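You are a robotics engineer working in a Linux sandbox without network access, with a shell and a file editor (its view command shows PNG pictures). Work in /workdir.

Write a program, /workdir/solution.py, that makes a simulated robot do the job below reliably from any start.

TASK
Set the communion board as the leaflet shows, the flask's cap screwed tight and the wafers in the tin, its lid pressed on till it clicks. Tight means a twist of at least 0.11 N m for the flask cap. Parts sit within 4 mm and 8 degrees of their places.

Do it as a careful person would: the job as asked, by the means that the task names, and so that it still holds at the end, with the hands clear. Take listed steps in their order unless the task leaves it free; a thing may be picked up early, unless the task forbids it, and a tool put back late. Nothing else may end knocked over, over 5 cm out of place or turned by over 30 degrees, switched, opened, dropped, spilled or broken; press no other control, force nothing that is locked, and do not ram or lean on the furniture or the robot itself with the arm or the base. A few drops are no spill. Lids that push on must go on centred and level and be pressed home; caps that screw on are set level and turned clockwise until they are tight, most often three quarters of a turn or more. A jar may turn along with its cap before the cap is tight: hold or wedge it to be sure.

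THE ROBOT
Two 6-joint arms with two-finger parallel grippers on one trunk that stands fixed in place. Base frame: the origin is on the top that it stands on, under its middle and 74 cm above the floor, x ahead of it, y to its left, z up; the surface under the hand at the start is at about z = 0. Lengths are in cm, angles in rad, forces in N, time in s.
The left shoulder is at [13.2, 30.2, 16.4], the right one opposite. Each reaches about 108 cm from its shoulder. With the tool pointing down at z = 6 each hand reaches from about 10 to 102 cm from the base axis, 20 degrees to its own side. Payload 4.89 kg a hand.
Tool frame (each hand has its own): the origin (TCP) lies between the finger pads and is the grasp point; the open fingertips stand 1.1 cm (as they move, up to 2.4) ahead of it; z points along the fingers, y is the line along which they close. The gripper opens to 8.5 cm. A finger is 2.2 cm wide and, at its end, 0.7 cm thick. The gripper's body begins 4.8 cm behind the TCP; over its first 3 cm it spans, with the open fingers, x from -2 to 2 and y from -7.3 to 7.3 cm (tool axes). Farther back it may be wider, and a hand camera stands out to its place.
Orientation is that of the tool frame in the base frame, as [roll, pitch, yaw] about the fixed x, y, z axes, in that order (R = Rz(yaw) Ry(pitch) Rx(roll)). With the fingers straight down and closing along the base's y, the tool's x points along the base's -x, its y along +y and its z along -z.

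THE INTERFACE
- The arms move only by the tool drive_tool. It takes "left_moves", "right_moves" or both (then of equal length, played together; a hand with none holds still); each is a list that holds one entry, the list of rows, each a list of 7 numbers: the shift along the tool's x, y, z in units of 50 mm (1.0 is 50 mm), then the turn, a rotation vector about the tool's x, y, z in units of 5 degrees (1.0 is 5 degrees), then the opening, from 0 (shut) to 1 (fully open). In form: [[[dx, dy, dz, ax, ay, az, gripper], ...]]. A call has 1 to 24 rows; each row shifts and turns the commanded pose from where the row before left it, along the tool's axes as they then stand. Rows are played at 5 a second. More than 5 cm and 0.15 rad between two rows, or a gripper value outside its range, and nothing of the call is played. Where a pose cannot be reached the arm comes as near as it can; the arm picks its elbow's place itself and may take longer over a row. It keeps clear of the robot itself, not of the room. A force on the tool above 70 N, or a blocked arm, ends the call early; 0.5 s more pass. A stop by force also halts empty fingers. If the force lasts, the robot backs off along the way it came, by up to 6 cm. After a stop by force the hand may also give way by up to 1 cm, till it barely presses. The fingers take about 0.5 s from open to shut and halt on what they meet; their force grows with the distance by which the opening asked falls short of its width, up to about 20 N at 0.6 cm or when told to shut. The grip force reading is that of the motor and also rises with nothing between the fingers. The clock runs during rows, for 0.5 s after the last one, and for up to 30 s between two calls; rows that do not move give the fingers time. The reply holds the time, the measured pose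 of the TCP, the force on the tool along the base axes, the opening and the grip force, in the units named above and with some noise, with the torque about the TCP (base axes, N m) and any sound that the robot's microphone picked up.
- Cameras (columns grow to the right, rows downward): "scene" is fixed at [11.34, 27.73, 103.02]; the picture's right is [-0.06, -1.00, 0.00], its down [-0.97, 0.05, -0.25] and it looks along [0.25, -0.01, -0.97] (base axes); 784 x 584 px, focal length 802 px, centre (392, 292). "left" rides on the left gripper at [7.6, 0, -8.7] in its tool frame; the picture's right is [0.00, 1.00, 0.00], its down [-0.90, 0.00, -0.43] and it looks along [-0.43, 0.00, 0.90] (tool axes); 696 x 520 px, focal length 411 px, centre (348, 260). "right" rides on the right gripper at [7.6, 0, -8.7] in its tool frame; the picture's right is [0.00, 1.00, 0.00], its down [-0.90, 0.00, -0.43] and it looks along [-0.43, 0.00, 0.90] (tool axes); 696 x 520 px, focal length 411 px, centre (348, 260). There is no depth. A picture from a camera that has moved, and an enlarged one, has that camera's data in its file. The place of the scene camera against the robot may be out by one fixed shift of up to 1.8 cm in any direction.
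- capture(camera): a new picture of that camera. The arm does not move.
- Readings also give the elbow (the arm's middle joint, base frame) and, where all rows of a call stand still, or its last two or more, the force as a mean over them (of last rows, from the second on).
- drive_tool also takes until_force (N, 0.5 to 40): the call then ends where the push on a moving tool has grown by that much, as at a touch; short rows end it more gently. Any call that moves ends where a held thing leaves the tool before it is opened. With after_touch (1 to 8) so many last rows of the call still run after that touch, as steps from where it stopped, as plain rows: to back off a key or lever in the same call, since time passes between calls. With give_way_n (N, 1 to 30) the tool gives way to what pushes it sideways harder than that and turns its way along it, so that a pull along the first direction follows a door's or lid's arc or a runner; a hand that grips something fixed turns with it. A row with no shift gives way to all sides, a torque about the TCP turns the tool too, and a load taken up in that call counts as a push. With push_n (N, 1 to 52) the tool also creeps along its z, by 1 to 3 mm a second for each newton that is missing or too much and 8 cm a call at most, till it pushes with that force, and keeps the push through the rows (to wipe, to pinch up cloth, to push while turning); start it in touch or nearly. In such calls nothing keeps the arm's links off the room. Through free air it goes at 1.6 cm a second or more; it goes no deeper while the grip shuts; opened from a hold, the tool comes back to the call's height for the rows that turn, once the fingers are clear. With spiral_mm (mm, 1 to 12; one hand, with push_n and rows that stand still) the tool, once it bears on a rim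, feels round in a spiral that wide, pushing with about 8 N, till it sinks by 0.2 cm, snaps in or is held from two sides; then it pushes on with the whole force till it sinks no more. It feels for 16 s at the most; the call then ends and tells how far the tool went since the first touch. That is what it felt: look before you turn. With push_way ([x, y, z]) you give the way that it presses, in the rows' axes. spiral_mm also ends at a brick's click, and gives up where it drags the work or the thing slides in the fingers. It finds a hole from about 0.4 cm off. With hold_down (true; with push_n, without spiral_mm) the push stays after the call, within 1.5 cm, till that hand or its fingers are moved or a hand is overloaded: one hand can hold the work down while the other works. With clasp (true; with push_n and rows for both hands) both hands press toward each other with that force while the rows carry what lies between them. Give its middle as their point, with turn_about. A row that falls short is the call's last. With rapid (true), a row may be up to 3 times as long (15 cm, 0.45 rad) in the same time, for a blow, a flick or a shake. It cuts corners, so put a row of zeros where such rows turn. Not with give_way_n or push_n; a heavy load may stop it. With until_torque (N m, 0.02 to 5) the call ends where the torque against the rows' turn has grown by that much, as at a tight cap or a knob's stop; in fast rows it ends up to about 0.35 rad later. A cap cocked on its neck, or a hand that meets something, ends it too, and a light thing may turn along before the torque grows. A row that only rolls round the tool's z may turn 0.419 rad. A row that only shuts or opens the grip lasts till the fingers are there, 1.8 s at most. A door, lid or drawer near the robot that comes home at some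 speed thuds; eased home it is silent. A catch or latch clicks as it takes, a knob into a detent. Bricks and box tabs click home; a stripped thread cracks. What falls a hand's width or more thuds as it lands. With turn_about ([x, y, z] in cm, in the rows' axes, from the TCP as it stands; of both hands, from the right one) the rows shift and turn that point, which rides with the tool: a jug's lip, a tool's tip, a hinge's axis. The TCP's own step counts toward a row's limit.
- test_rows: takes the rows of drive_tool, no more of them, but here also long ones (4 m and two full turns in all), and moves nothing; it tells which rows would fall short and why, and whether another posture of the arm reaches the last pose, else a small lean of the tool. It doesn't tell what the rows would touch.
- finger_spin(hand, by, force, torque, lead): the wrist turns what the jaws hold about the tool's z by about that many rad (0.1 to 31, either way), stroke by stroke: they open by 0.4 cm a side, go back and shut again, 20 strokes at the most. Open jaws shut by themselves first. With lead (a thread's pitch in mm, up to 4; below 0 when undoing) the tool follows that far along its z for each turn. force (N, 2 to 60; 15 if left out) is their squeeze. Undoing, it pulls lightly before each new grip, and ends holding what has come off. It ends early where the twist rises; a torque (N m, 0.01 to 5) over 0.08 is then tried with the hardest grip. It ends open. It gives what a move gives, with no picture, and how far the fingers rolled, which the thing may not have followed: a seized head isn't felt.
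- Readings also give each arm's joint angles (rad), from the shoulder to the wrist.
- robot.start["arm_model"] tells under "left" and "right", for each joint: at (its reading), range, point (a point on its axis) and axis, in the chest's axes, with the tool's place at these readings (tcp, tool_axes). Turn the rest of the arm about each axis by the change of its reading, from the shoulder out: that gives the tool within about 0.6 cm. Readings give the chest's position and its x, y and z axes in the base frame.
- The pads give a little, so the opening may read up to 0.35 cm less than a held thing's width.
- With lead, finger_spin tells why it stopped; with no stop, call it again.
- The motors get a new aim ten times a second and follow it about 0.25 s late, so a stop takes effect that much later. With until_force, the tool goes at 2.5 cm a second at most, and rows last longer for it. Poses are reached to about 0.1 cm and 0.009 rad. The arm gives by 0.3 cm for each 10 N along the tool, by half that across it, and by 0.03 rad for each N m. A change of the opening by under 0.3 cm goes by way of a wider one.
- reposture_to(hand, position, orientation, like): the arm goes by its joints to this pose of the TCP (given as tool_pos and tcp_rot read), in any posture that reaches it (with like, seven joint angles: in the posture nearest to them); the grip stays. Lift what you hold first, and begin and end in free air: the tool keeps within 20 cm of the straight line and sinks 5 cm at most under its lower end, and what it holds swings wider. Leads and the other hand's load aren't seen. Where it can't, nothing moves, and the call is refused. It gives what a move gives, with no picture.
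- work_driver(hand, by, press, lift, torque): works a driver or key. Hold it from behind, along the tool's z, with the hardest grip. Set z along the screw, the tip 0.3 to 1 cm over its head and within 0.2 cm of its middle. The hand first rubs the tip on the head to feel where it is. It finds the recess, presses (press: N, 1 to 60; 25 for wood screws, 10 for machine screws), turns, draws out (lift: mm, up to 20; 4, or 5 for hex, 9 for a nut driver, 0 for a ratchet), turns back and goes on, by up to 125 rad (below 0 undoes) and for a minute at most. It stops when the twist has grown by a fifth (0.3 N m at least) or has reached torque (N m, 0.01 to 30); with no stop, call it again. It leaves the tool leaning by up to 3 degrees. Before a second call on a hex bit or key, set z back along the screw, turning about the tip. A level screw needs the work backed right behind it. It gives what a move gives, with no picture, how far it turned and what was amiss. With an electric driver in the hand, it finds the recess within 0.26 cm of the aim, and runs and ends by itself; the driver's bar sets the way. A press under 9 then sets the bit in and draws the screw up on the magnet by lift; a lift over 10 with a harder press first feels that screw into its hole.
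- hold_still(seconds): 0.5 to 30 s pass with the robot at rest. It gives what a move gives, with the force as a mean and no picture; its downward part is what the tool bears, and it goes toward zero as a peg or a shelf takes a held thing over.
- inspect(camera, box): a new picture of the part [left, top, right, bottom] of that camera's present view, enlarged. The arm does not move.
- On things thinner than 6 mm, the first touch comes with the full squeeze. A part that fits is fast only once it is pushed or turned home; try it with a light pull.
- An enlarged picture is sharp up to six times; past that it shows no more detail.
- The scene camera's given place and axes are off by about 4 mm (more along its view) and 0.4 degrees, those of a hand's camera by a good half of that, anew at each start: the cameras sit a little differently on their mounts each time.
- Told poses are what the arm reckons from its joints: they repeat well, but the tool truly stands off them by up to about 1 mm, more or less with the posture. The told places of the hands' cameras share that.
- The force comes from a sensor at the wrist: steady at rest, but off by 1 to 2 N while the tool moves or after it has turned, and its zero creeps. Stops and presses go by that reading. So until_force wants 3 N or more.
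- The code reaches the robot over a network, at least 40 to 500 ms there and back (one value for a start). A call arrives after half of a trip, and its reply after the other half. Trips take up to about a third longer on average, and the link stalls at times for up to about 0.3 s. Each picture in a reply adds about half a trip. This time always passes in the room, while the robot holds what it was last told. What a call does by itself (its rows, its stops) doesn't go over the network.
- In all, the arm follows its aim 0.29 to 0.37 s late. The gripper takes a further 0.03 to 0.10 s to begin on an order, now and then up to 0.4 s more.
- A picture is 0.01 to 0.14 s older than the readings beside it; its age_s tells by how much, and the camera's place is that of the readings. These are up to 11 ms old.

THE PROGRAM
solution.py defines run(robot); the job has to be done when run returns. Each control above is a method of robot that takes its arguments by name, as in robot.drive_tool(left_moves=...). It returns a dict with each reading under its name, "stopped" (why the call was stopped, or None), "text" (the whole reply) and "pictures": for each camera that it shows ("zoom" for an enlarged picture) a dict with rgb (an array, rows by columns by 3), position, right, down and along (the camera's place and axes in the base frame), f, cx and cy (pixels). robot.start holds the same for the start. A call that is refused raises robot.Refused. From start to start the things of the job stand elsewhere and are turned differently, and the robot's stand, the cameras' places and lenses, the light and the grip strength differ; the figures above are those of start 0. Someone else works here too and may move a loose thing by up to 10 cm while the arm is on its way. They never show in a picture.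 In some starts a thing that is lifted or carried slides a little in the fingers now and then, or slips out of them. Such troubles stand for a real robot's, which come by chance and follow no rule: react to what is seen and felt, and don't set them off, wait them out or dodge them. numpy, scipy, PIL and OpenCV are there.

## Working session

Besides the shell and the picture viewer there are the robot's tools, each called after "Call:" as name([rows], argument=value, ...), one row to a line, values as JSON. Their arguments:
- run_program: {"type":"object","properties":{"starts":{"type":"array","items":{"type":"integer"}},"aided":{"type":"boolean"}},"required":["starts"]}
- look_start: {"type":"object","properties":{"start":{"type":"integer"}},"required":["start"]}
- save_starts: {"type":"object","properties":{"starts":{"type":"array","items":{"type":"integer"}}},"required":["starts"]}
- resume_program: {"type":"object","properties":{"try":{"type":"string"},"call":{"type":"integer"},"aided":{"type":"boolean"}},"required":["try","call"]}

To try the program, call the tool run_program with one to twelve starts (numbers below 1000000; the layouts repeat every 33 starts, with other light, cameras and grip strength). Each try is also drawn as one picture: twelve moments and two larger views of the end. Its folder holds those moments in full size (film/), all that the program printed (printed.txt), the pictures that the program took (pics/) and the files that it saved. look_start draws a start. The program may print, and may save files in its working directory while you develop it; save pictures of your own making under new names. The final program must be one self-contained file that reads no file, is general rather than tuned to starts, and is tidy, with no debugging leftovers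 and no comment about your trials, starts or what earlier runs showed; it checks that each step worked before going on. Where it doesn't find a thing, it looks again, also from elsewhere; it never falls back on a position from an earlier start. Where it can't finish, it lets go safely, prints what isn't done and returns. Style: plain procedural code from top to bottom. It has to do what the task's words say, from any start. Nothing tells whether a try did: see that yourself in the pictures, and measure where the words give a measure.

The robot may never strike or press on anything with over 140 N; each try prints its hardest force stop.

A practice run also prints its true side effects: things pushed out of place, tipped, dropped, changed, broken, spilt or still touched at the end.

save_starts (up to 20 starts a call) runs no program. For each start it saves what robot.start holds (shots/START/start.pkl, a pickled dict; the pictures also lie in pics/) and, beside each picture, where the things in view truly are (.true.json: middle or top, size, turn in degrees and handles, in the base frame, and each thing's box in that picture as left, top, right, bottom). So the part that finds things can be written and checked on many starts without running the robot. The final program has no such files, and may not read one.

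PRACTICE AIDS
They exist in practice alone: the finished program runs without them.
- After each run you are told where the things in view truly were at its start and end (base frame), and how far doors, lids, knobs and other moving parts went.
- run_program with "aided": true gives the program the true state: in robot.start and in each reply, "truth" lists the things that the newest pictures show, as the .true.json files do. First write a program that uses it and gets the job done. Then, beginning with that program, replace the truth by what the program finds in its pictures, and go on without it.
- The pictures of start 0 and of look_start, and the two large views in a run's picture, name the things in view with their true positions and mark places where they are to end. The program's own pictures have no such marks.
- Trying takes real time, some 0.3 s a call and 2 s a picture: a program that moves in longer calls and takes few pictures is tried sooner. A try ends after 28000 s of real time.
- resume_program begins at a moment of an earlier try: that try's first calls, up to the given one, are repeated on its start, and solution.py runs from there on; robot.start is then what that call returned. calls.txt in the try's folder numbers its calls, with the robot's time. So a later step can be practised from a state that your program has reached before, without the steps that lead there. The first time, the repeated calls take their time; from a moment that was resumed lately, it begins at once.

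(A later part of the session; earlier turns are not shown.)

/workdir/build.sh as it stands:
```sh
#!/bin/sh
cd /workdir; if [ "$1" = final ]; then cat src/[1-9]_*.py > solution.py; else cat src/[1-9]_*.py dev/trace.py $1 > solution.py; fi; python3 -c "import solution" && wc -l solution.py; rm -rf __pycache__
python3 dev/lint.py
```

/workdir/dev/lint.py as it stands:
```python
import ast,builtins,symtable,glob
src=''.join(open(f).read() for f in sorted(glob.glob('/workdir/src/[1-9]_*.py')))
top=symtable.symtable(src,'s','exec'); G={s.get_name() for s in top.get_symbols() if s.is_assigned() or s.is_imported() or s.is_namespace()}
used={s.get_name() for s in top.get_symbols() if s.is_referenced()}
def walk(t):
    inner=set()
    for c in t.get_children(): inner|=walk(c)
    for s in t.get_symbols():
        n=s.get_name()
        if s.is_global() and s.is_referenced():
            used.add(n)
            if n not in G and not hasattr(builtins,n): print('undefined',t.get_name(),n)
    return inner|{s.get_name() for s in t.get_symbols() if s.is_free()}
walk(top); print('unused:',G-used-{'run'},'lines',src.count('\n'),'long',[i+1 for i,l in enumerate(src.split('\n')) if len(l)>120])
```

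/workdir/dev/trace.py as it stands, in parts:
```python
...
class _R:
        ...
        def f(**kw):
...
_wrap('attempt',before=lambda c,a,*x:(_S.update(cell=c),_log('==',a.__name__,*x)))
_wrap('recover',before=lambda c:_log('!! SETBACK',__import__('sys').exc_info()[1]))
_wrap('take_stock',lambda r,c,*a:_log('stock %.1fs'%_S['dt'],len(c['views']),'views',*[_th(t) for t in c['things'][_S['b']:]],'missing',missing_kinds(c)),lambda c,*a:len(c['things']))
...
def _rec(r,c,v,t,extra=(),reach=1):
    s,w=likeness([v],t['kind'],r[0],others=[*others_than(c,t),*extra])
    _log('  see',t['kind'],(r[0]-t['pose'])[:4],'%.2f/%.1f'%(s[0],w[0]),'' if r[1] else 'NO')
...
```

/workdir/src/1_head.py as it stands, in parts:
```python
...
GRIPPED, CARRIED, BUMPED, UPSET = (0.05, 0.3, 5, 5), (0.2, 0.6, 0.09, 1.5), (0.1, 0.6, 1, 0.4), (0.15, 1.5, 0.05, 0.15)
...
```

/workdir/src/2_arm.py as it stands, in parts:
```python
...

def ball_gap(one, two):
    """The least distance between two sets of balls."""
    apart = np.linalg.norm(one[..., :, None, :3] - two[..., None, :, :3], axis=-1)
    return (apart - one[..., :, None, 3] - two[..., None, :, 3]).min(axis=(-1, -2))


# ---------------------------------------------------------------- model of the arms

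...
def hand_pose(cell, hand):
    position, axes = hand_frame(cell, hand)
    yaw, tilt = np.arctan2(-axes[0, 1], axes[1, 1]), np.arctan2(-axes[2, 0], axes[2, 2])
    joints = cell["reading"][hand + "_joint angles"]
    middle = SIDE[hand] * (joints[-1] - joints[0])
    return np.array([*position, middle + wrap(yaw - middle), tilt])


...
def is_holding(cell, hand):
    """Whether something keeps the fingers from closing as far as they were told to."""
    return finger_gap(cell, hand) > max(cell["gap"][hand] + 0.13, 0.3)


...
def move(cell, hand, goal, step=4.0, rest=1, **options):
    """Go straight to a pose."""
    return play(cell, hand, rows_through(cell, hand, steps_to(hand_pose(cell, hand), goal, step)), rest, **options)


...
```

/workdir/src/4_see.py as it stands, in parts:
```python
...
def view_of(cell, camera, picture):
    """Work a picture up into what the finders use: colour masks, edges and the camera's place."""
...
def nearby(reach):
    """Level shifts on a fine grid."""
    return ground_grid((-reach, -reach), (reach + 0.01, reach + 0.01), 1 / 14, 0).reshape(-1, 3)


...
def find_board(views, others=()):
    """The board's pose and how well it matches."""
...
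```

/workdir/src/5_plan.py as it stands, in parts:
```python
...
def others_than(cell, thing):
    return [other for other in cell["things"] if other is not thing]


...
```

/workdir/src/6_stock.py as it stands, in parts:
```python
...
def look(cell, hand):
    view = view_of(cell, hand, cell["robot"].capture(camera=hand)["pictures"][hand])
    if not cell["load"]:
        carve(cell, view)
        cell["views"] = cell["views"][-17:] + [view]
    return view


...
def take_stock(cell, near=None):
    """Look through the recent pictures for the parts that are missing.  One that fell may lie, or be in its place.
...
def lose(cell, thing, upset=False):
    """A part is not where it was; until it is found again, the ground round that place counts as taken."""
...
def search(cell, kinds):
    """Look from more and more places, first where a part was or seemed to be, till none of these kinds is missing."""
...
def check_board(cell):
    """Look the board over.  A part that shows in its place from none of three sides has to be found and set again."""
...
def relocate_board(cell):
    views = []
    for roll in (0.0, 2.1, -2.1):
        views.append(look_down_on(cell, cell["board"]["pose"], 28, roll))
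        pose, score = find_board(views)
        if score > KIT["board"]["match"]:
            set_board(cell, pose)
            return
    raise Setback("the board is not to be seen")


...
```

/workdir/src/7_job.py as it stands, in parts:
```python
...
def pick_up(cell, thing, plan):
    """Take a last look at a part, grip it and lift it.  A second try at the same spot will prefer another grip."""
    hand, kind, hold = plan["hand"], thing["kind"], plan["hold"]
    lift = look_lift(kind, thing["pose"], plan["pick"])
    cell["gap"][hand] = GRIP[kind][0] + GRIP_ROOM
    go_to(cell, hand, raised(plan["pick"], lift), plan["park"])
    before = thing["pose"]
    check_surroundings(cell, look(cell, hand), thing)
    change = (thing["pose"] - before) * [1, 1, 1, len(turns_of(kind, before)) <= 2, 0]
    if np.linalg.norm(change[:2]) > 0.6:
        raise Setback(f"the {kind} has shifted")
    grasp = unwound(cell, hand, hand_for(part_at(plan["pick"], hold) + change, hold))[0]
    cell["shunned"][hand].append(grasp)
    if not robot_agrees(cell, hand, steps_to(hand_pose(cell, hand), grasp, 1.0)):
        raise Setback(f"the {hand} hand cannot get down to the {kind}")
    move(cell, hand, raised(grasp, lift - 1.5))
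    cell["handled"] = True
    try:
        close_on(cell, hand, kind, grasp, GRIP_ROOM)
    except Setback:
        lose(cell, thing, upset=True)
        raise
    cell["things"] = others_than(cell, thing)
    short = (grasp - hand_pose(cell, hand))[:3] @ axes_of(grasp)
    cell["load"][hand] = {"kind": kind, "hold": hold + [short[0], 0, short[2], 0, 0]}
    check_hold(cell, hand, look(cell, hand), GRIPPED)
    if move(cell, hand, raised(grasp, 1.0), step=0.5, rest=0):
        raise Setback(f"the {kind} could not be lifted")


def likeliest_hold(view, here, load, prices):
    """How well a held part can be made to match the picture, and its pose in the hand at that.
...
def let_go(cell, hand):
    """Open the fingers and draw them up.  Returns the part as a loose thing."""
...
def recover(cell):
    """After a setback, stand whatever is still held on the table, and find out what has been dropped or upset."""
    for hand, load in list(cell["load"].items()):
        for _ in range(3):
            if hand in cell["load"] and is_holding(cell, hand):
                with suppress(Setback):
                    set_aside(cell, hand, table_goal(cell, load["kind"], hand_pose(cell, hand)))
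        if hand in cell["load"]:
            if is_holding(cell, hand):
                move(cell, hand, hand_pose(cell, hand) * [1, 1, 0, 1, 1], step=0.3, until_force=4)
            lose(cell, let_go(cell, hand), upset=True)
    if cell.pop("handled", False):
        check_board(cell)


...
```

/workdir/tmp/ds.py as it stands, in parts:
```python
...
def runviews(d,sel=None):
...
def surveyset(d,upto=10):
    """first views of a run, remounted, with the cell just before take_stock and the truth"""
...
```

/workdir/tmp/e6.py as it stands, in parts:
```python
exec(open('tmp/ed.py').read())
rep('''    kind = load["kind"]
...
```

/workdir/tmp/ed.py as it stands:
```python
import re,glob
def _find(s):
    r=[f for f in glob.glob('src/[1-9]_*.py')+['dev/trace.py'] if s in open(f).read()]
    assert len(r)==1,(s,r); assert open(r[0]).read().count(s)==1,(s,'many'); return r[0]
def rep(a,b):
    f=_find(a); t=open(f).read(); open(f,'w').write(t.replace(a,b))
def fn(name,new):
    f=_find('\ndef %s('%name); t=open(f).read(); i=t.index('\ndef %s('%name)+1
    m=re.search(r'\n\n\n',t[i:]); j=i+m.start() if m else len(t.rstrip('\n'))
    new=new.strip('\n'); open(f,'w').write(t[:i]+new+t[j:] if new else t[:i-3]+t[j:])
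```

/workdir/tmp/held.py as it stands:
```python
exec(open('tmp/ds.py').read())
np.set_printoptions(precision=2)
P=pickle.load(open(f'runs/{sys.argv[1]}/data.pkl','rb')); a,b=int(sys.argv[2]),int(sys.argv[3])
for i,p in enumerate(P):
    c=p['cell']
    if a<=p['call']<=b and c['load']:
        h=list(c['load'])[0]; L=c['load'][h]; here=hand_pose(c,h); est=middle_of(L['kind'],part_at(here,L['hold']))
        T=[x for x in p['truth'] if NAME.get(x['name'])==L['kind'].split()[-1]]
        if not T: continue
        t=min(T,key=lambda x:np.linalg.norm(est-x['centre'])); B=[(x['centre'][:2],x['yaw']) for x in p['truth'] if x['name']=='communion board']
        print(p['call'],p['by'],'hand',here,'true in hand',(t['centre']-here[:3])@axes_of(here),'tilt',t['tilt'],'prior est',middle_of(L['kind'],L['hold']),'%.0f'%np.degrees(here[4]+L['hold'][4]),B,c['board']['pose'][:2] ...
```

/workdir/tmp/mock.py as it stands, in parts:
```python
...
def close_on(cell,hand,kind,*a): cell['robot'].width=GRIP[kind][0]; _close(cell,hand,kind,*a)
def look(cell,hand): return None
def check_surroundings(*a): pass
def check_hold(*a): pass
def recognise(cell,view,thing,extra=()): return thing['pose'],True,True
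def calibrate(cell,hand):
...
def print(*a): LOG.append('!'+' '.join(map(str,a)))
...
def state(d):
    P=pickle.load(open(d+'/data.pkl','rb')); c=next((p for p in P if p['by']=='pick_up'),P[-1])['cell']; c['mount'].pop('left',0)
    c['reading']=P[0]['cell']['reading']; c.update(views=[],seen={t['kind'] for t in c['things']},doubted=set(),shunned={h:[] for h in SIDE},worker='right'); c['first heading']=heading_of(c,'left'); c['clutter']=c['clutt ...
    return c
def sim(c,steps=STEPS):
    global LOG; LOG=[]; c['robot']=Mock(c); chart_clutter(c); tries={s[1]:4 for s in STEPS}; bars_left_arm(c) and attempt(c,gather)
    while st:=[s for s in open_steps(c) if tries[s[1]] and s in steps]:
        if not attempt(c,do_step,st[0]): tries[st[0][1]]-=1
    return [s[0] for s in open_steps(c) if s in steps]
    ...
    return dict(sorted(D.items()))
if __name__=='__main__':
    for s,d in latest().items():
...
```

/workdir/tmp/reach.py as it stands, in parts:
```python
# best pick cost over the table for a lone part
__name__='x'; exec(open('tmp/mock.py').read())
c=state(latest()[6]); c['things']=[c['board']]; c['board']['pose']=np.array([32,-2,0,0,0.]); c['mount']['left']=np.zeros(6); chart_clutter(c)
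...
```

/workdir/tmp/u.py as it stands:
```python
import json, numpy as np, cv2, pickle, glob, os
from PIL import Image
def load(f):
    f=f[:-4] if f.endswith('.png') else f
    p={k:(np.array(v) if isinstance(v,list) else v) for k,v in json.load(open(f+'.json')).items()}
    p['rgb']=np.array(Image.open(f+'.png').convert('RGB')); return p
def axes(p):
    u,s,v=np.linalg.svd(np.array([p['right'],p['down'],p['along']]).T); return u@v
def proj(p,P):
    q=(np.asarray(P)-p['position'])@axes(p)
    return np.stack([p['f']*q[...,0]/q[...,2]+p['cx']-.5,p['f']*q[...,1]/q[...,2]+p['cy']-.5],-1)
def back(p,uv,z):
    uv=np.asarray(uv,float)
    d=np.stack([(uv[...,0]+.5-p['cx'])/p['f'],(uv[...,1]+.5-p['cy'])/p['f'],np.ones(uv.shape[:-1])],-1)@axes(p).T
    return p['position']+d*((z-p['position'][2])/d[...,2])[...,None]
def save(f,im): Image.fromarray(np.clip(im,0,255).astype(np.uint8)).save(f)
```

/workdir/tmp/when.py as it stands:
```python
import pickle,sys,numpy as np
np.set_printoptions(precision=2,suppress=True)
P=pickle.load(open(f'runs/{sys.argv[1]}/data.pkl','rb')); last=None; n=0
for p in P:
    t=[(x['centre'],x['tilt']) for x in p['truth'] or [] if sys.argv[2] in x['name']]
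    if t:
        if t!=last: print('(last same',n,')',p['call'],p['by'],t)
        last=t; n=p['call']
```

View /workdir/runs/038_start1037/film.png

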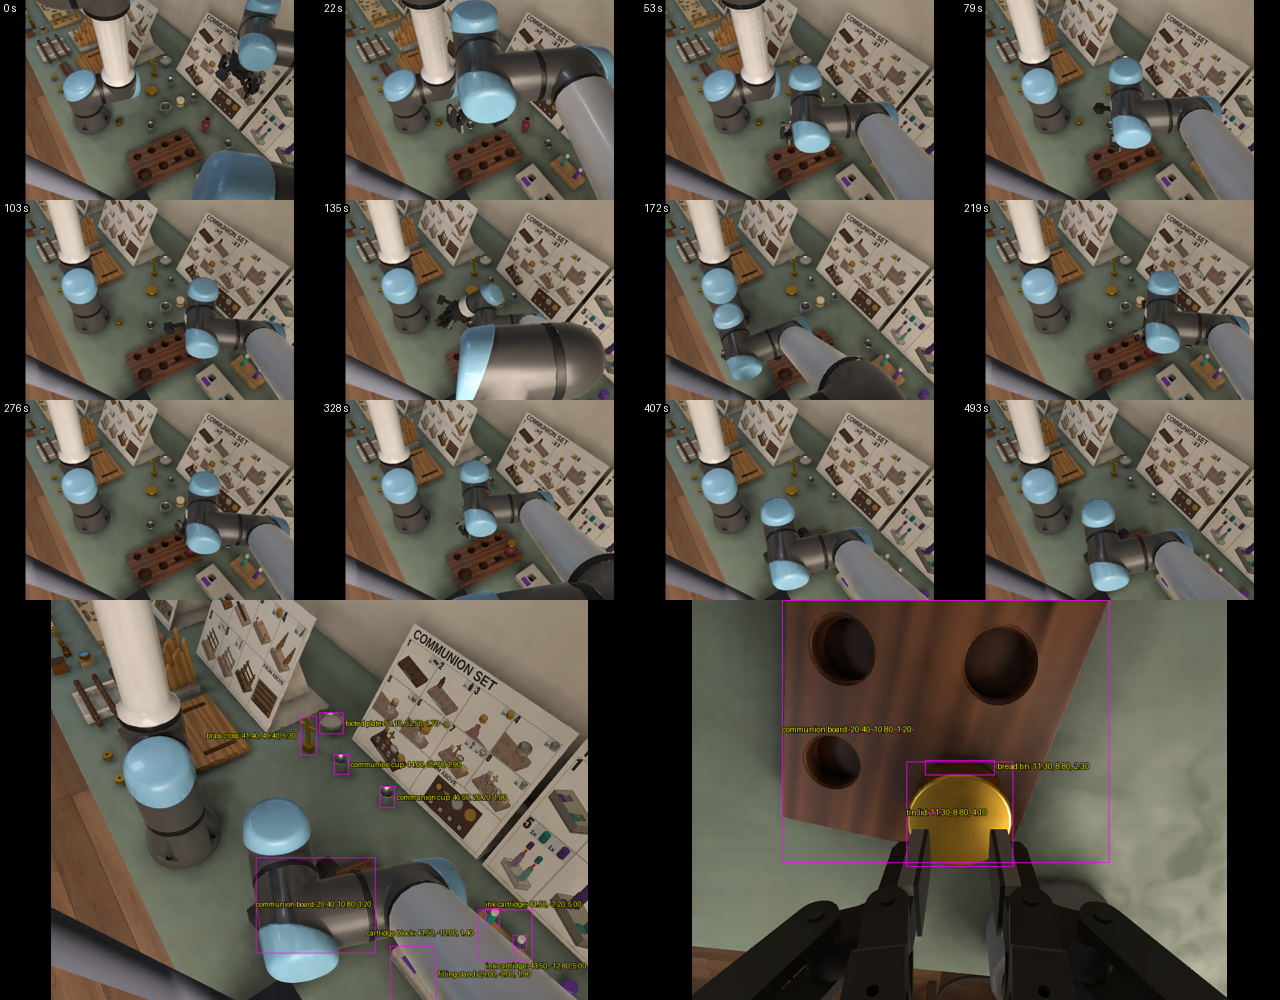

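Call:
run_program(starts=[1037], aided=true)

```text
start 1037: the program ran to its end; ended at 923 s after 479 calls; force stops 0; side effects: none; picture: runs/039_start1037/film.png
truly, at the start (base frame, cm): communion board middle [20.4, 10.8, 1.2], turned 174.0 degrees; communion cup middle [46.5, 26.2, 1.9], turned -180.0 degrees; communion cup middle [23.2, 23.9, 1.9], turned -137.0 degrees; communion cup middle [44.0, 39.7, 1.9], turned -137.0 degrees; communion cup middle [42.6, 1.2, 1.9], turned -68.0 degrees; juice flask middle [41.1, 12.0, 3.9], turned 86.0 degrees; bread tin middle [33.7, 28.7, 1.5], turned 25.0 degrees; wafer pack middle [41.0, 28.1, 1.7], turned 178.0 degrees; footed plate middle [50.1, 52.5, 1.7], turned 16.0 degrees; brass cross middle [41.4, 49.4, 5.3], turned -75.0 degrees; flask cap middle [14.3, 34.0, 0.8], turned -135.0 degrees; tin lid middle [34.5, 40.9, 0.9], turned -32.0 degrees; ink cartridge middle [41.5, -7.2, 5.0], turned -90.0 degrees; communion leaflet middle [61.9, 25.5, 13.3], turned -90.0 degrees; bible stand leaflet middle [45.4, 81.0, 13.3], turned -90.0 degrees; ink cartridge middle [41.5, -12.8, 5.0], turned -90.0 degrees
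truly, at the end (base frame, cm): communion board middle [20.2, 10.5, 1.2], turned 172.0 degrees; communion cup middle [17.9, 15.1, 2.7], turned 142.0 degrees; communion cup middle [12.5, 15.7, 2.7], turned 69.0 degrees; communion cup middle [29.1, 13.5, 2.7], turned -129.0 degrees; communion cup middle [23.5, 14.3, 2.7], turned -90.0 degrees; juice flask middle [29.0, 6.3, 4.7], turned 53.0 degrees; bread tin middle [11.1, 8.7, 2.3], turned -88.0 degrees; footed plate middle [18.3, 7.8, 2.5], turned -125.0 degrees; brass cross middle [24.0, 7.0, 6.1], turned -8.0 degrees; flask cap middle [29.0, 6.3, 8.2], turned -63.0 degrees; tin lid middle [11.2, 8.7, 4.2], turned -118.0 degrees
Setback: the cap is not where it was.
The board is set.
```

```bash
cd /workdir && pkill -f "seq 600"; sort -k1 -n -r tmp/mon.txt | head -3; d=$(ls -d runs/*1037 | tail -1); cat $d/fault.txt; tail -1 $d/log.txt
```

```text
[479 923] peak MB 511 cpu 66 limits (-1, -1) (-1, -1)
```

```bash
cd /workdir && python tmp/when.py 039_start1037 board; cat > tmp/mem.py <<'E'
import tracemalloc,resource
src=open('tmp/mock.py').read(); exec(src[:src.index("if __name__")].replace("def look(cell,hand): return None","_look=look\ndef look(cell,hand): return None").replace("def recognise(","_rec=recognise\ndef recognise("))
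say('base',resource.getrusage(0).ru_maxrss//1024)
cell,V,T=surveyset('runs/039_start1037'); tracemalloc.start()
def m(n,f):
    b=tracemalloc.get_traced_memory()[0]; tracemalloc.reset_peak(); t=time.time(); r=f(); say(n,(tracemalloc.get_traced_memory()[1]-b)>>20,'MB %.1fs'%(time.time()-t)); return r
say('view',sum(v.nbytes for k,v in V[0].items() if hasattr(v,'nbytes') and k!='rgb')>>20)
m('view_of',lambda:view_of(cell,'right',U.load(V[0]['file'])))
m('find_board',lambda:find_board(V[:7])); m('recognise board',lambda:_rec(cell,V[8],cell['board'],reach=2.0)); m('stock',lambda:take_stock(cell))
H=runviews('runs/039_start1037',lambda p:p['by']=='line_up')[0]
m('hold',lambda:likeliest_hold(H,hand_pose(H['cell'],'right'),H['cell']['load']['right'],UPSET))
c=state('runs/039_start1037'); m('sim',lambda:sim(c)); m('check',lambda:check_board(c))
E
python tmp/mem.py
```

```text
(last same 0 ) 5 survey [([20.4, 10.8, 1.2], 0)]
(last same 321 ) 329 make_trip [([20.4, 10.5, 1.2], 0)]
(last same 364 ) 372 make_trip [([20.2, 10.5, 1.2], 0)]
base 83
view 10
view_of 36 MB 0.3s
find_board 4 MB 0.9s
recognise board 207 MB 0.8s
stock 24 MB 15.9s
hold 49 MB 1.1s
sim 177 MB 59.7s
check 174 MB 0.8s
```

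```bash
cd /workdir && grep -v "cand" runs/039_start1037/log.txt | awk -F'[][ ]' '($2>=300 && $2<=329) || ($2>=350 && $2<=372)' | cut -c1-170; python tmp/held.py 039_start1037 300 372 | cut -c1-150
```

```text
[301 599]   hold G plate [0.   0.15 0.   0.   0.  ] 0.70 gap 5.81
[304 602]   route left [18.26  8.32  7.33  3.29  0.26] 27 4.9s
[308 621]   hold C plate [ 0.1  -0.15 -0.18  0.    0.  ] 0.71 gap 5.81
[308 621]   see board [ 0.03  0.04  0.01 -0.  ] 0.77/0.8 
[311 626]   landing [18.35  8.22  4.76 -3.    0.26]
[312 626]     l {'until_force': 4} [18.35, 8.26, 6.14] F [0.3, 0.1, -0.5] Tz -0.01 g 5.81 touch  
[316 632]   hold B plate [-0.1  -0.15 -0.03  0.    0.  ] 0.80 gap 5.81
[321 637]   hold C plate [-0.  0.  0.  0.  0.] 0.82 gap 5.81
[321 637]   see board [-0.   -0.03  0.01 -0.  ] 0.73/0.8 
[324 642]   landing [18.27  8.03  4.74 -3.    0.26]
[325 642]     l {'until_force': 4} [18.28, 8.04, 5.88] F [-1.3, -0.3, -1.1] Tz -0.01 g 5.81 touch  
[326 645]     l {'push_n': 5, 'spiral_mm': 3, 'push_way': [-0.25321294564609564, -0.0015407492601610673, 0.9674093395501951]} [18.2, 7.79, 4.57] F [-0.9, -0.1, -0.3] Tz 0
[329 658]   see plate [-0.02 -0.22  0.   -0.01] 0.90/1.5 
[329 658] == do_step ('cross', (-4.2, 3.0), 0.8, 2.4)
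[329 658] plan 0.1s cross[41.43 49.5  -0.    1.8  -0.  ] left cost 0.6 pick [41.43 49.5   8.25  4.94  0.  ] park 0.00 
[351 696]   hold C cross [0. 0. 0. 0. 0.] 0.80 gap 0.59
[351 696]   see board [ 0.02 -0.01 -0.02  0.  ] 0.81/0.7 
[354 701]   landing [24.01  7.12  9.   -0.13  0.  ]
[355 701]     l {'until_force': 4} [24.04, 7.14, 10.45] F [-0.7, -0.3, 0.1] Tz 0.02 g 0.59 touch  
[359 707]   hold B cross [-0.1  0.   0.   0.   0. ] 0.73 gap 0.59
[364 712]   hold C cross [ 0.05  0.   -0.1   0.    0.  ] 0.76 gap 0.59
[364 712]   see board [-0.03 -0.   -0.01 -0.  ] 0.80/0.7 
[367 717]   landing [24.03  7.11  8.94 -0.13  0.  ]
[368 717]     l {'until_force': 4} [23.98, 7.07, 10.43] F [-0.4, 0.1, -1.0] Tz -0.01 g 0.59 touch  
[369 720]     l {'push_n': 5, 'spiral_mm': 3, 'push_way': [0.0019999986666669337, 0.005592613250300899, 0.999982361185619]} [23.51, 7.11, 9.07] F [-0.3, -0.2, 0.6] Tz 0.0
[372 735]   see cross [-0.13 -0.06  0.   -0.01] 0.73/1.4 
[372 735] == do_step ('cup', (-8.4, -4.2), 0.8, 2.4)
[372 735] plan 0.6s cup[44.12 39.86 -0.   -0.    0.  ] left cost 1.4 pick [44.12 39.86  4.6   0.52  0.  ] park 0.00 
301 pick_up hand [50.38 52.55  3.74 -0.52  0.26] true in hand [ 0.3   0.04 -2.03] tilt 0 prior est [ 0.33  0.   -2.08] -0 [([20.4, 10.8], 173.0)] [20.
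308 line_up hand [18.48  8.19  7.24 -2.99  0.26] true in hand [ 0.31  0.02 -2.03] tilt 0 prior est [ 0.33  0.15 -2.08] -0 [([20.4, 10.8], 173.0)] [20.
316 lower hand [18.42  8.16  7.9  -3.    0.26] true in hand [ 0.36 -0.01 -2.08] tilt 0 prior est [ 0.38  0.   -2.06] -0 [([20.4, 10.8], 173.0)] [20.46
321 line_up hand [18.21  8.05  7.25 -2.99  0.26] true in hand [ 0.33 -0.02 -2.03] tilt 0 prior est [ 0.28 -0.15 -2.09] -0 [([20.4, 10.8], 173.0)] [20.
340 pick_up hand [41.47 49.6   8.25 -1.32  0.  ] true in hand [ 0.11  0.   -2.95] tilt 0 prior est [ 0.01  0.   -3.  ] 0 [([20.4, 10.5], 173.0)] [20.4
347 line_up hand [24.37  7.38 11.77 -0.11  0.  ] true in hand [ 0.14 -0.07 -2.97] tilt 0 prior est [ 0.06  0.1  -3.  ] 0 [([20.4, 10.5], 173.0)] [20.4
351 line_up hand [23.97  7.22 11.54 -0.13 -0.01] true in hand [ 0.22  0.01 -2.94] tilt 0 prior est [ 0.21  0.15 -2.95] -0 [([20.4, 10.5], 173.0)] [20.
359 lower hand [24.03  7.17 12.11 -0.13 -0.01] true in hand [ 0.16 -0.05 -3.01] tilt 1 prior est [ 0.21  0.15 -2.8 ] -0 [([20.4, 10.5], 173.0)] [20.45
364 line_up hand [24.11  7.33 11.4  -0.12  0.01] true in hand [ 0.21 -0.01 -3.  ] tilt 0 prior est [ 0.11  0.15 -2.8 ] 0 [([20.4, 10.5], 173.0)] [20.4
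```

```bash
cd /workdir && grep -B4 "calib" runs/039_start1037/log.txt | cut -c1-170; python - <<'E'
exec(open('tmp/ds.py').read())
P=pickle.load(open('runs/039_start1037/data.pkl','rb'))
for p in P:
    if p['cam']=='left' and p['call']<300: print(p['call'],p['by'],hand_pose(p['cell'],'left'))
E
for d in runs/03[1-9]_*; do [ -f $d/log.txt ] && python - $d <<'E'
import sys,re,numpy as np
h=None; Y={'left':[],'right':[]}; B={'left':0,'right':0}
for l in open(sys.argv[1]+'/log.txt'):
    m=re.search(r'\] plan .*\] (left|right) cost',l)
    if m: h=m[1]
    m=re.search(r'hold G \w+ \[([^\]]*)\]',l)
    if m: Y[h].append(float(m[1].split()[1]))
    if 'hold B' in l: B[h]+=1
print(sys.argv[1][14:],*['%s%d y%.2f b%d'%(k[0],len(v),np.mean(v),B[k]) for k,v in Y.items() if v],end=' | ')
E
done
```

```text
[14 25]   route right [30.   33.   31.    2.   -0.15] None 0.0s
[31 64]   see board [ 0.06 -0.07 -0.08  0.  ] 0.78/1.8 
[31 64]   see board [ 0.1   0.1  -0.21 -0.  ] 0.77/2.2 
[31 64]   see board [ 0.15  0.04 -0.14 -0.  ] 0.79/2.2 
[31 64] calib right [ 0.07  0.06 -0.35] [-0.05 -0.28 -0.08] [20.48 10.8  -0.01  3.03  0.  ]
--
[90 176] plan 0.2s cap[ 1.26 14.03 -0.    0.03  0.  ] left cost 4.4 pick [ 1.26 14.03  2.69  3.95  0.  ] park 0.00 
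[106 216]   see board [-0.23  0.03  0.   -0.  ] 0.84/2.1 
[106 216]   see board [-0.01  0.37  0.   -0.  ] 0.82/1.8 
[106 216]   see board [ 0.17 -0.01  0.02 -0.  ] 0.85/1.7 
[106 216] calib left [-0.16  0.12  0.07] [-0.02 -0.06  0.01] [20.45 10.94 -0.    3.03 -0.  ]
98 look_with [20.46  10.83  16.01   1.367 -0.004]
102 look_with [20.47  10.81  14.08  -0.741 -0.002]
106 look_with [20.44  10.79  15.95  -2.831  0.007]
109 pick_up [ 1.29  14.12   6.27  -2.334 -0.003]
117 pick_up [ 1.34  14.2    2.65  -2.327 -0.   ]
122 line_up [29.12   6.98  12.37  -0.641 -0.005]
130 lower [28.85   6.95  12.83  -0.643 -0.003]
135 line_up [28.98   6.98  12.17  -0.643  0.002]
143 make_trip [28.9    7.3   13.85  -0.636 -0.003]
209 pick_up [33.78  28.74   7.34  -0.786  0.002]
217 pick_up [33.7   28.82   3.34  -0.777  0.002]
224 line_up [11.28   9.13   7.32  -2.739 -0.004]
232 make_trip [11.3    8.93   8.42  -2.73   0.005]
236 pick_up [41.13  28.     7.8   -0.519  0.002]
244 pick_up [41.12  28.19   4.58  -0.51  -0.002]
251 line_up [11.16   9.02  10.1   -2.73  -0.004]
258 make_trip [11.18   9.     9.42  -2.739 -0.   ]
261 pick_up [34.54  40.83   6.11  -1.271 -0.   ]
269 pick_up [34.58  41.1    2.34  -1.271  0.007]
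276 line_up [11.52   9.06   7.16  -2.728 -0.003]
283 make_trip [11.44   9.07   9.32  -2.737  0.003]
296 pick_up [50.28  52.56   7.68  -0.522  0.267]
22 l11 y-0.00 b1 | 23 l6 y-0.04 b1 r6 y0.03 b1 | 24 l10 y-0.06 b0 r2 y0.05 b0 | 25 l10 y0.07 b0 r1 y0.00 b0 | 26 l12 y0.02 b3 | 27 l12 y-0.05 b1 | 23 l11 y0.02 b1 r1 y0.00 b0 | 28 l12 y0.09 b1 r2 y0.00 b0 | 29 l11 y0.01 b3 | 30 l9 y0.10 b2 r2 y-0.05 b1 | 31 l3 y-0.08 b0 r18 y-0.02 b5 | 32 l11 y0.07 b0 r2 y0.08 b1 | 100 r14 y0.01 b2 | 101 l7 y0.10 b4 r5 y0.02 b0 | 108 l3 y0.07 b1 r8 y-0.05 b0 | 109 r12 y0.03 b0 | 112 r14 y0.00 b2 | 122 l8 y0.06 b1 r6 y-0.02 b0 | 123 l8 y-0.01 b1 r3 y0.03 b0 | 99 l6 y0.01 b1 r5 y0.05 b1 | 1013 l5 y-0.03 b1 r7 y-0.04 b0 | 1016 l3 y-0.10 b0 r9 y0.01 b0 | 1017 l5 y0.02 b0 r7 y0.04 b0 | 1024 r14 y0.01 b2 | 1025 l10 y0.00 b1 r3 y-0.02 b0 | 1033 r11 y-0.02 b1 | 1040 l2 y0.10 b0 r9 y-0.03 b1 | 1055 r11 y0.05 b1 | 1077 l6 y-0.08 b0 r6 y0.03 b0 | 1037 l10 y0.11 b3 r2 y0.08 b0 | Traceback (most recent call last):
  File "<stdin>", line 7, in <module>
KeyError: None
Traceback (most recent call last):
  File "<stdin>", line 7, in <module>
KeyError: None
Traceback (most recent call last):
  File "<stdin>", line 7, in <module>
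KeyError: None
Traceback (most recent call last):
  File "<stdin>", line 7, in <module>
KeyError: None
```

```bash
cd /workdir && cat > tmp/e7.py <<'E'
exec(open('tmp/ed.py').read())
fn('ball_gap','''
def ball_gap(one, two):
    """The least distance between two sets of balls."""
    one, two = np.float32(one)[..., :, None, :], np.float32(two)[..., None, :, :]
    apart = np.sqrt(sum((one[..., axis] - two[..., axis]) ** 2 for axis in range(3)))
    return (apart - one[..., 3] - two[..., 3]).min(axis=(-1, -2))
''')
rep("(reach + 0.01, reach + 0.01), 1 / 14, 0)","(reach + 0.01, reach + 0.01), max(reach, 1) / 14, 0)")
rep('''    cell["things"] = others_than(cell, thing)
    short''','''    cell["things"], cell["views"] = others_than(cell, thing), []
    short''')
rep('cell["views"][-17:]','cell["views"][-12:]')
E
python tmp/e7.py; python tmp/mem.py; ./build.sh
```

```text
base 83
view 10
view_of 36 MB 0.2s
find_board 4 MB 0.7s
recognise board 53 MB 0.2s
stock 24 MB 18.1s
hold 49 MB 1.4s
sim 37 MB 48.6s
check 35 MB 0.3s
1821 solution.py
unused: set() lines 1761 long []
```

```bash
cd /workdir && for d in runs/0[1-3]*_*; do [ -f $d/log.txt ] && grep -q "left the tool\|slipped" $d/log.txt && { echo -n "${d#runs/}: "; grep -v cand $d/log.txt | grep -A25 -m1 "left the tool\|slipped" | grep "left the tool\|SETBACK\|stock" | head -4 | sed 's/ F \[.*g / g /; s/^\[[0-9 ]*\] *//; s/the held thing left the tool.*/LEFT/; s/stock [0-9.]*s//; s/!! SETBACK//' | tr '\n' '|' | cut -c1-260; echo; }; done
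```

```text
015_start0: r {} [33.7, 5.56, 7.73] g left the tool; the commanded pose is now the measured one  |

016_start0: r {} [33.55, 23.49, 11.45] g left the tool; the commanded pose is now the measured one  |

016_start1: r {} [33.0, 23.76, 11.65] g left the tool; the commanded pose is now the measured one  |

016_start2: r {} [33.41, 26.07, 11.38] g left the tool; the commanded pose is now the measured one  |r {} [33.45, 26.1, 11.46] g left the tool; the commanded pose is now the measured one  | the cap does not come tight|r {} [33.44, 26.1, 11.46] g left the tool; the command

016_start3: l {} [17.98, 5.88, 11.47] g left the tool; the commanded pose is now the measured one  |l {} [28.82, 37.54, 11.34] g left the tool; the commanded pose is now the measured one  | the left hand was stopped on its way| 2 views wafers[31.67 41.9   0.   -0.01 -0.  

019_start3: r {} [20.27, 23.97, 7.82] g left the tool  |l {} [48.13, 48.71, 12.21] g left the tool  | the left hand was stopped on its way| 2 views plate[52.29 51.89  0.    0.01 -0.  ] missing []|

019_start5: r {} [30.43, 25.28, 13.75] g left the tool thud | the right hand was stopped on its way| 2 views cap[25.4  35.09  1.6  -0.    3.14] missing []|

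019_start8: r {} [30.3, 23.24, 7.6] g left the tool  |l {} [37.28, 48.73, 8.69] g left the tool  | the left hand was stopped on its way| 2 views plate[36.91 56.93  0.    0.   -0.  ] missing []|

019_start9: r {} [29.38, 19.3, 7.61] g left the tool  |

025_start3: r {} [20.17, 23.96, 7.62] g left the tool  | the plate does not sit properly in the fingers|

025_start5: r {} [32.02, 5.58, 7.94] g left the tool  |

025_start7: r {} [28.57, 10.0, 7.46] g left the tool  |l {} [38.31, 46.56, 8.56] g left the tool  | the plate slipped out of the fingers| 2 views plate[40.42 52.66  0.   -0.01 -0.  ] missing []|

028_start11: l {} [14.89, 5.72, 7.56] g left the tool  | the left hand has no clear way to [22.  5.  7.]|

028_start12: r {} [20.77, 42.59, 11.78] g left the tool  | the tin slipped out of the fingers| 2 views tin[21.01 42.63  0.   -0.01 -0.  ] missing []|

028_start14: l {} [11.54, 8.79, 7.67] g left the tool  |

028_start15: r {} [27.44, 15.95, 7.77] g left the tool  | the plate is not where it was| 2 views plate[43.27 32.59  0.    0.01 -0.  ] missing []|

028_start16: r {} [18.59, 8.65, 7.68] g left the tool  |

028_start3: l {} [20.15, 23.79, 7.68] g left the tool  |

028_start8: r {} [30.23, 23.27, 7.72] g left the tool  |l {} [30.1, 34.38, 6.79] g left the tool  | the plate slipped out of the fingers| 2 views missing ['plate']|

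029_start17: l {} [24.95, 8.11, 7.65] g left the tool  |

029_start18: l {} [24.08, 22.64, 7.66] g left the tool  |

029_start19: r {} [15.86, 11.4, 7.43] g left the tool  |

029_start22: l {} [34.74, 6.49, 7.6] g left the tool  | no hand can get at the cross|

031_start22: l {} [34.73, 6.4, 7.78] g left the tool  |

031_start23: r {} [33.76, 6.42, 7.77] g left the tool  |

031_start24: l {} [35.88, 5.84, 7.75] g left the tool  |

031_start25: r {} [35.18, 3.07, 7.43] g left the tool  |

032_start23: r {} [33.79, 6.46, 7.83] g left the tool  |

032_start28: r {} [15.78, 5.81, 7.65] g left the tool  |

032_start29: l {} [25.91, 2.71, 7.58] g left the tool  |

032_start30: r {} [14.78, 9.09, 7.78] g left the tool  |

032_start31: l {} [40.24, 45.11, 11.74] g left the tool  | the lid slipped out of the fingers| 2 views lid[40.43 46.24 -0.    0.02 -0.  ] missing []| there is no way to set the lid down|

032_start32: r {} [33.86, 4.49, 7.59] g left the tool  |l {} [43.67, 28.85, 14.29] g left the tool thud | the plate slipped out of the fingers| 2 views plate[42.45 34.51  0.   -0.   -0.  ] missing []|

033_start100: r {} [32.87, 5.64, 7.75] g left the tool  |

033_start107: r {} [30.22, 23.27, 7.57] g left the tool  |

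033_start108: r {} [29.58, 19.47, 7.47] g left the tool  |

033_start109: r {} [28.45, 20.18, 12.26] g left the tool  |

033_start112: r {} [28.55, 33.85, 8.17] g left the tool  | the tin slipped out of the fingers| 2 views tin[30.57 33.72  0.    0.01 -0.  ] missing []|

033_start122: r {} [33.75, 6.54, 7.87] g left the tool  |

033_start130: r {} [27.63, 21.74, 7.73] g left the tool  |

033_start99: r {} [33.67, 5.66, 7.66] g left the tool  |

038_start1013: r {} [33.74, 6.32, 7.54] g left the tool  |

038_start1017: r {} [33.03, 5.69, 7.51] g left the tool  |

038_start1024: r {} [33.11, 5.63, 7.66] g left the tool  |

038_start1025: l {} [32.63, 8.2, 7.75] g left the tool  |

038_start1033: r {} [28.27, 2.09, 7.54] g left the tool  |

038_start1040: r {} [24.92, 7.91, 7.89] g left the tool  |

038_start1054: r {} [28.0, 21.71, 7.69] g left the tool  |

038_start1077: r {} [42.91, 32.94, 8.23] g left the tool  | the cap slipped out of the fingers| 2 views cap[45.32 37.28 -0.    0.   -0.  ] missing []| the plate is not where it was|

039_start1037: l {} [11.41, 8.98, 7.5] g left the tool  |
```

```bash
cd /workdir && cat > tmp/e8.py <<'E'
exec(open('tmp/ed.py').read())
rep('''        if hand in cell["load"]:
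            if is_holding(cell, hand):
                move(cell, hand, hand_pose(cell, hand) * [1, 1, 0, 1, 1], step=0.3, until_force=4)
            lose(cell, let_go(cell, hand), upset=True)
''','''        if hand in cell["load"] and is_holding(cell, hand):
            with suppress(Setback):
                move(cell, hand, hand_pose(cell, hand) * [1, 1, 0, 1, 1], step=0.3, until_force=4)
        if hand in cell["load"]:
            lose(cell, let_go(cell, hand), upset=True)
''')
E
python tmp/e8.py; ./build.sh
nohup sh -c 'for i in $(seq 500); do echo $(free -m | sed -n 2p | awk "{print \$3}") $(pgrep -fc robot_link); sleep 3; done' > tmp/mon.txt 2>&1 &
```

```text
1822 solution.py
unused: set() lines 1762 long []
```

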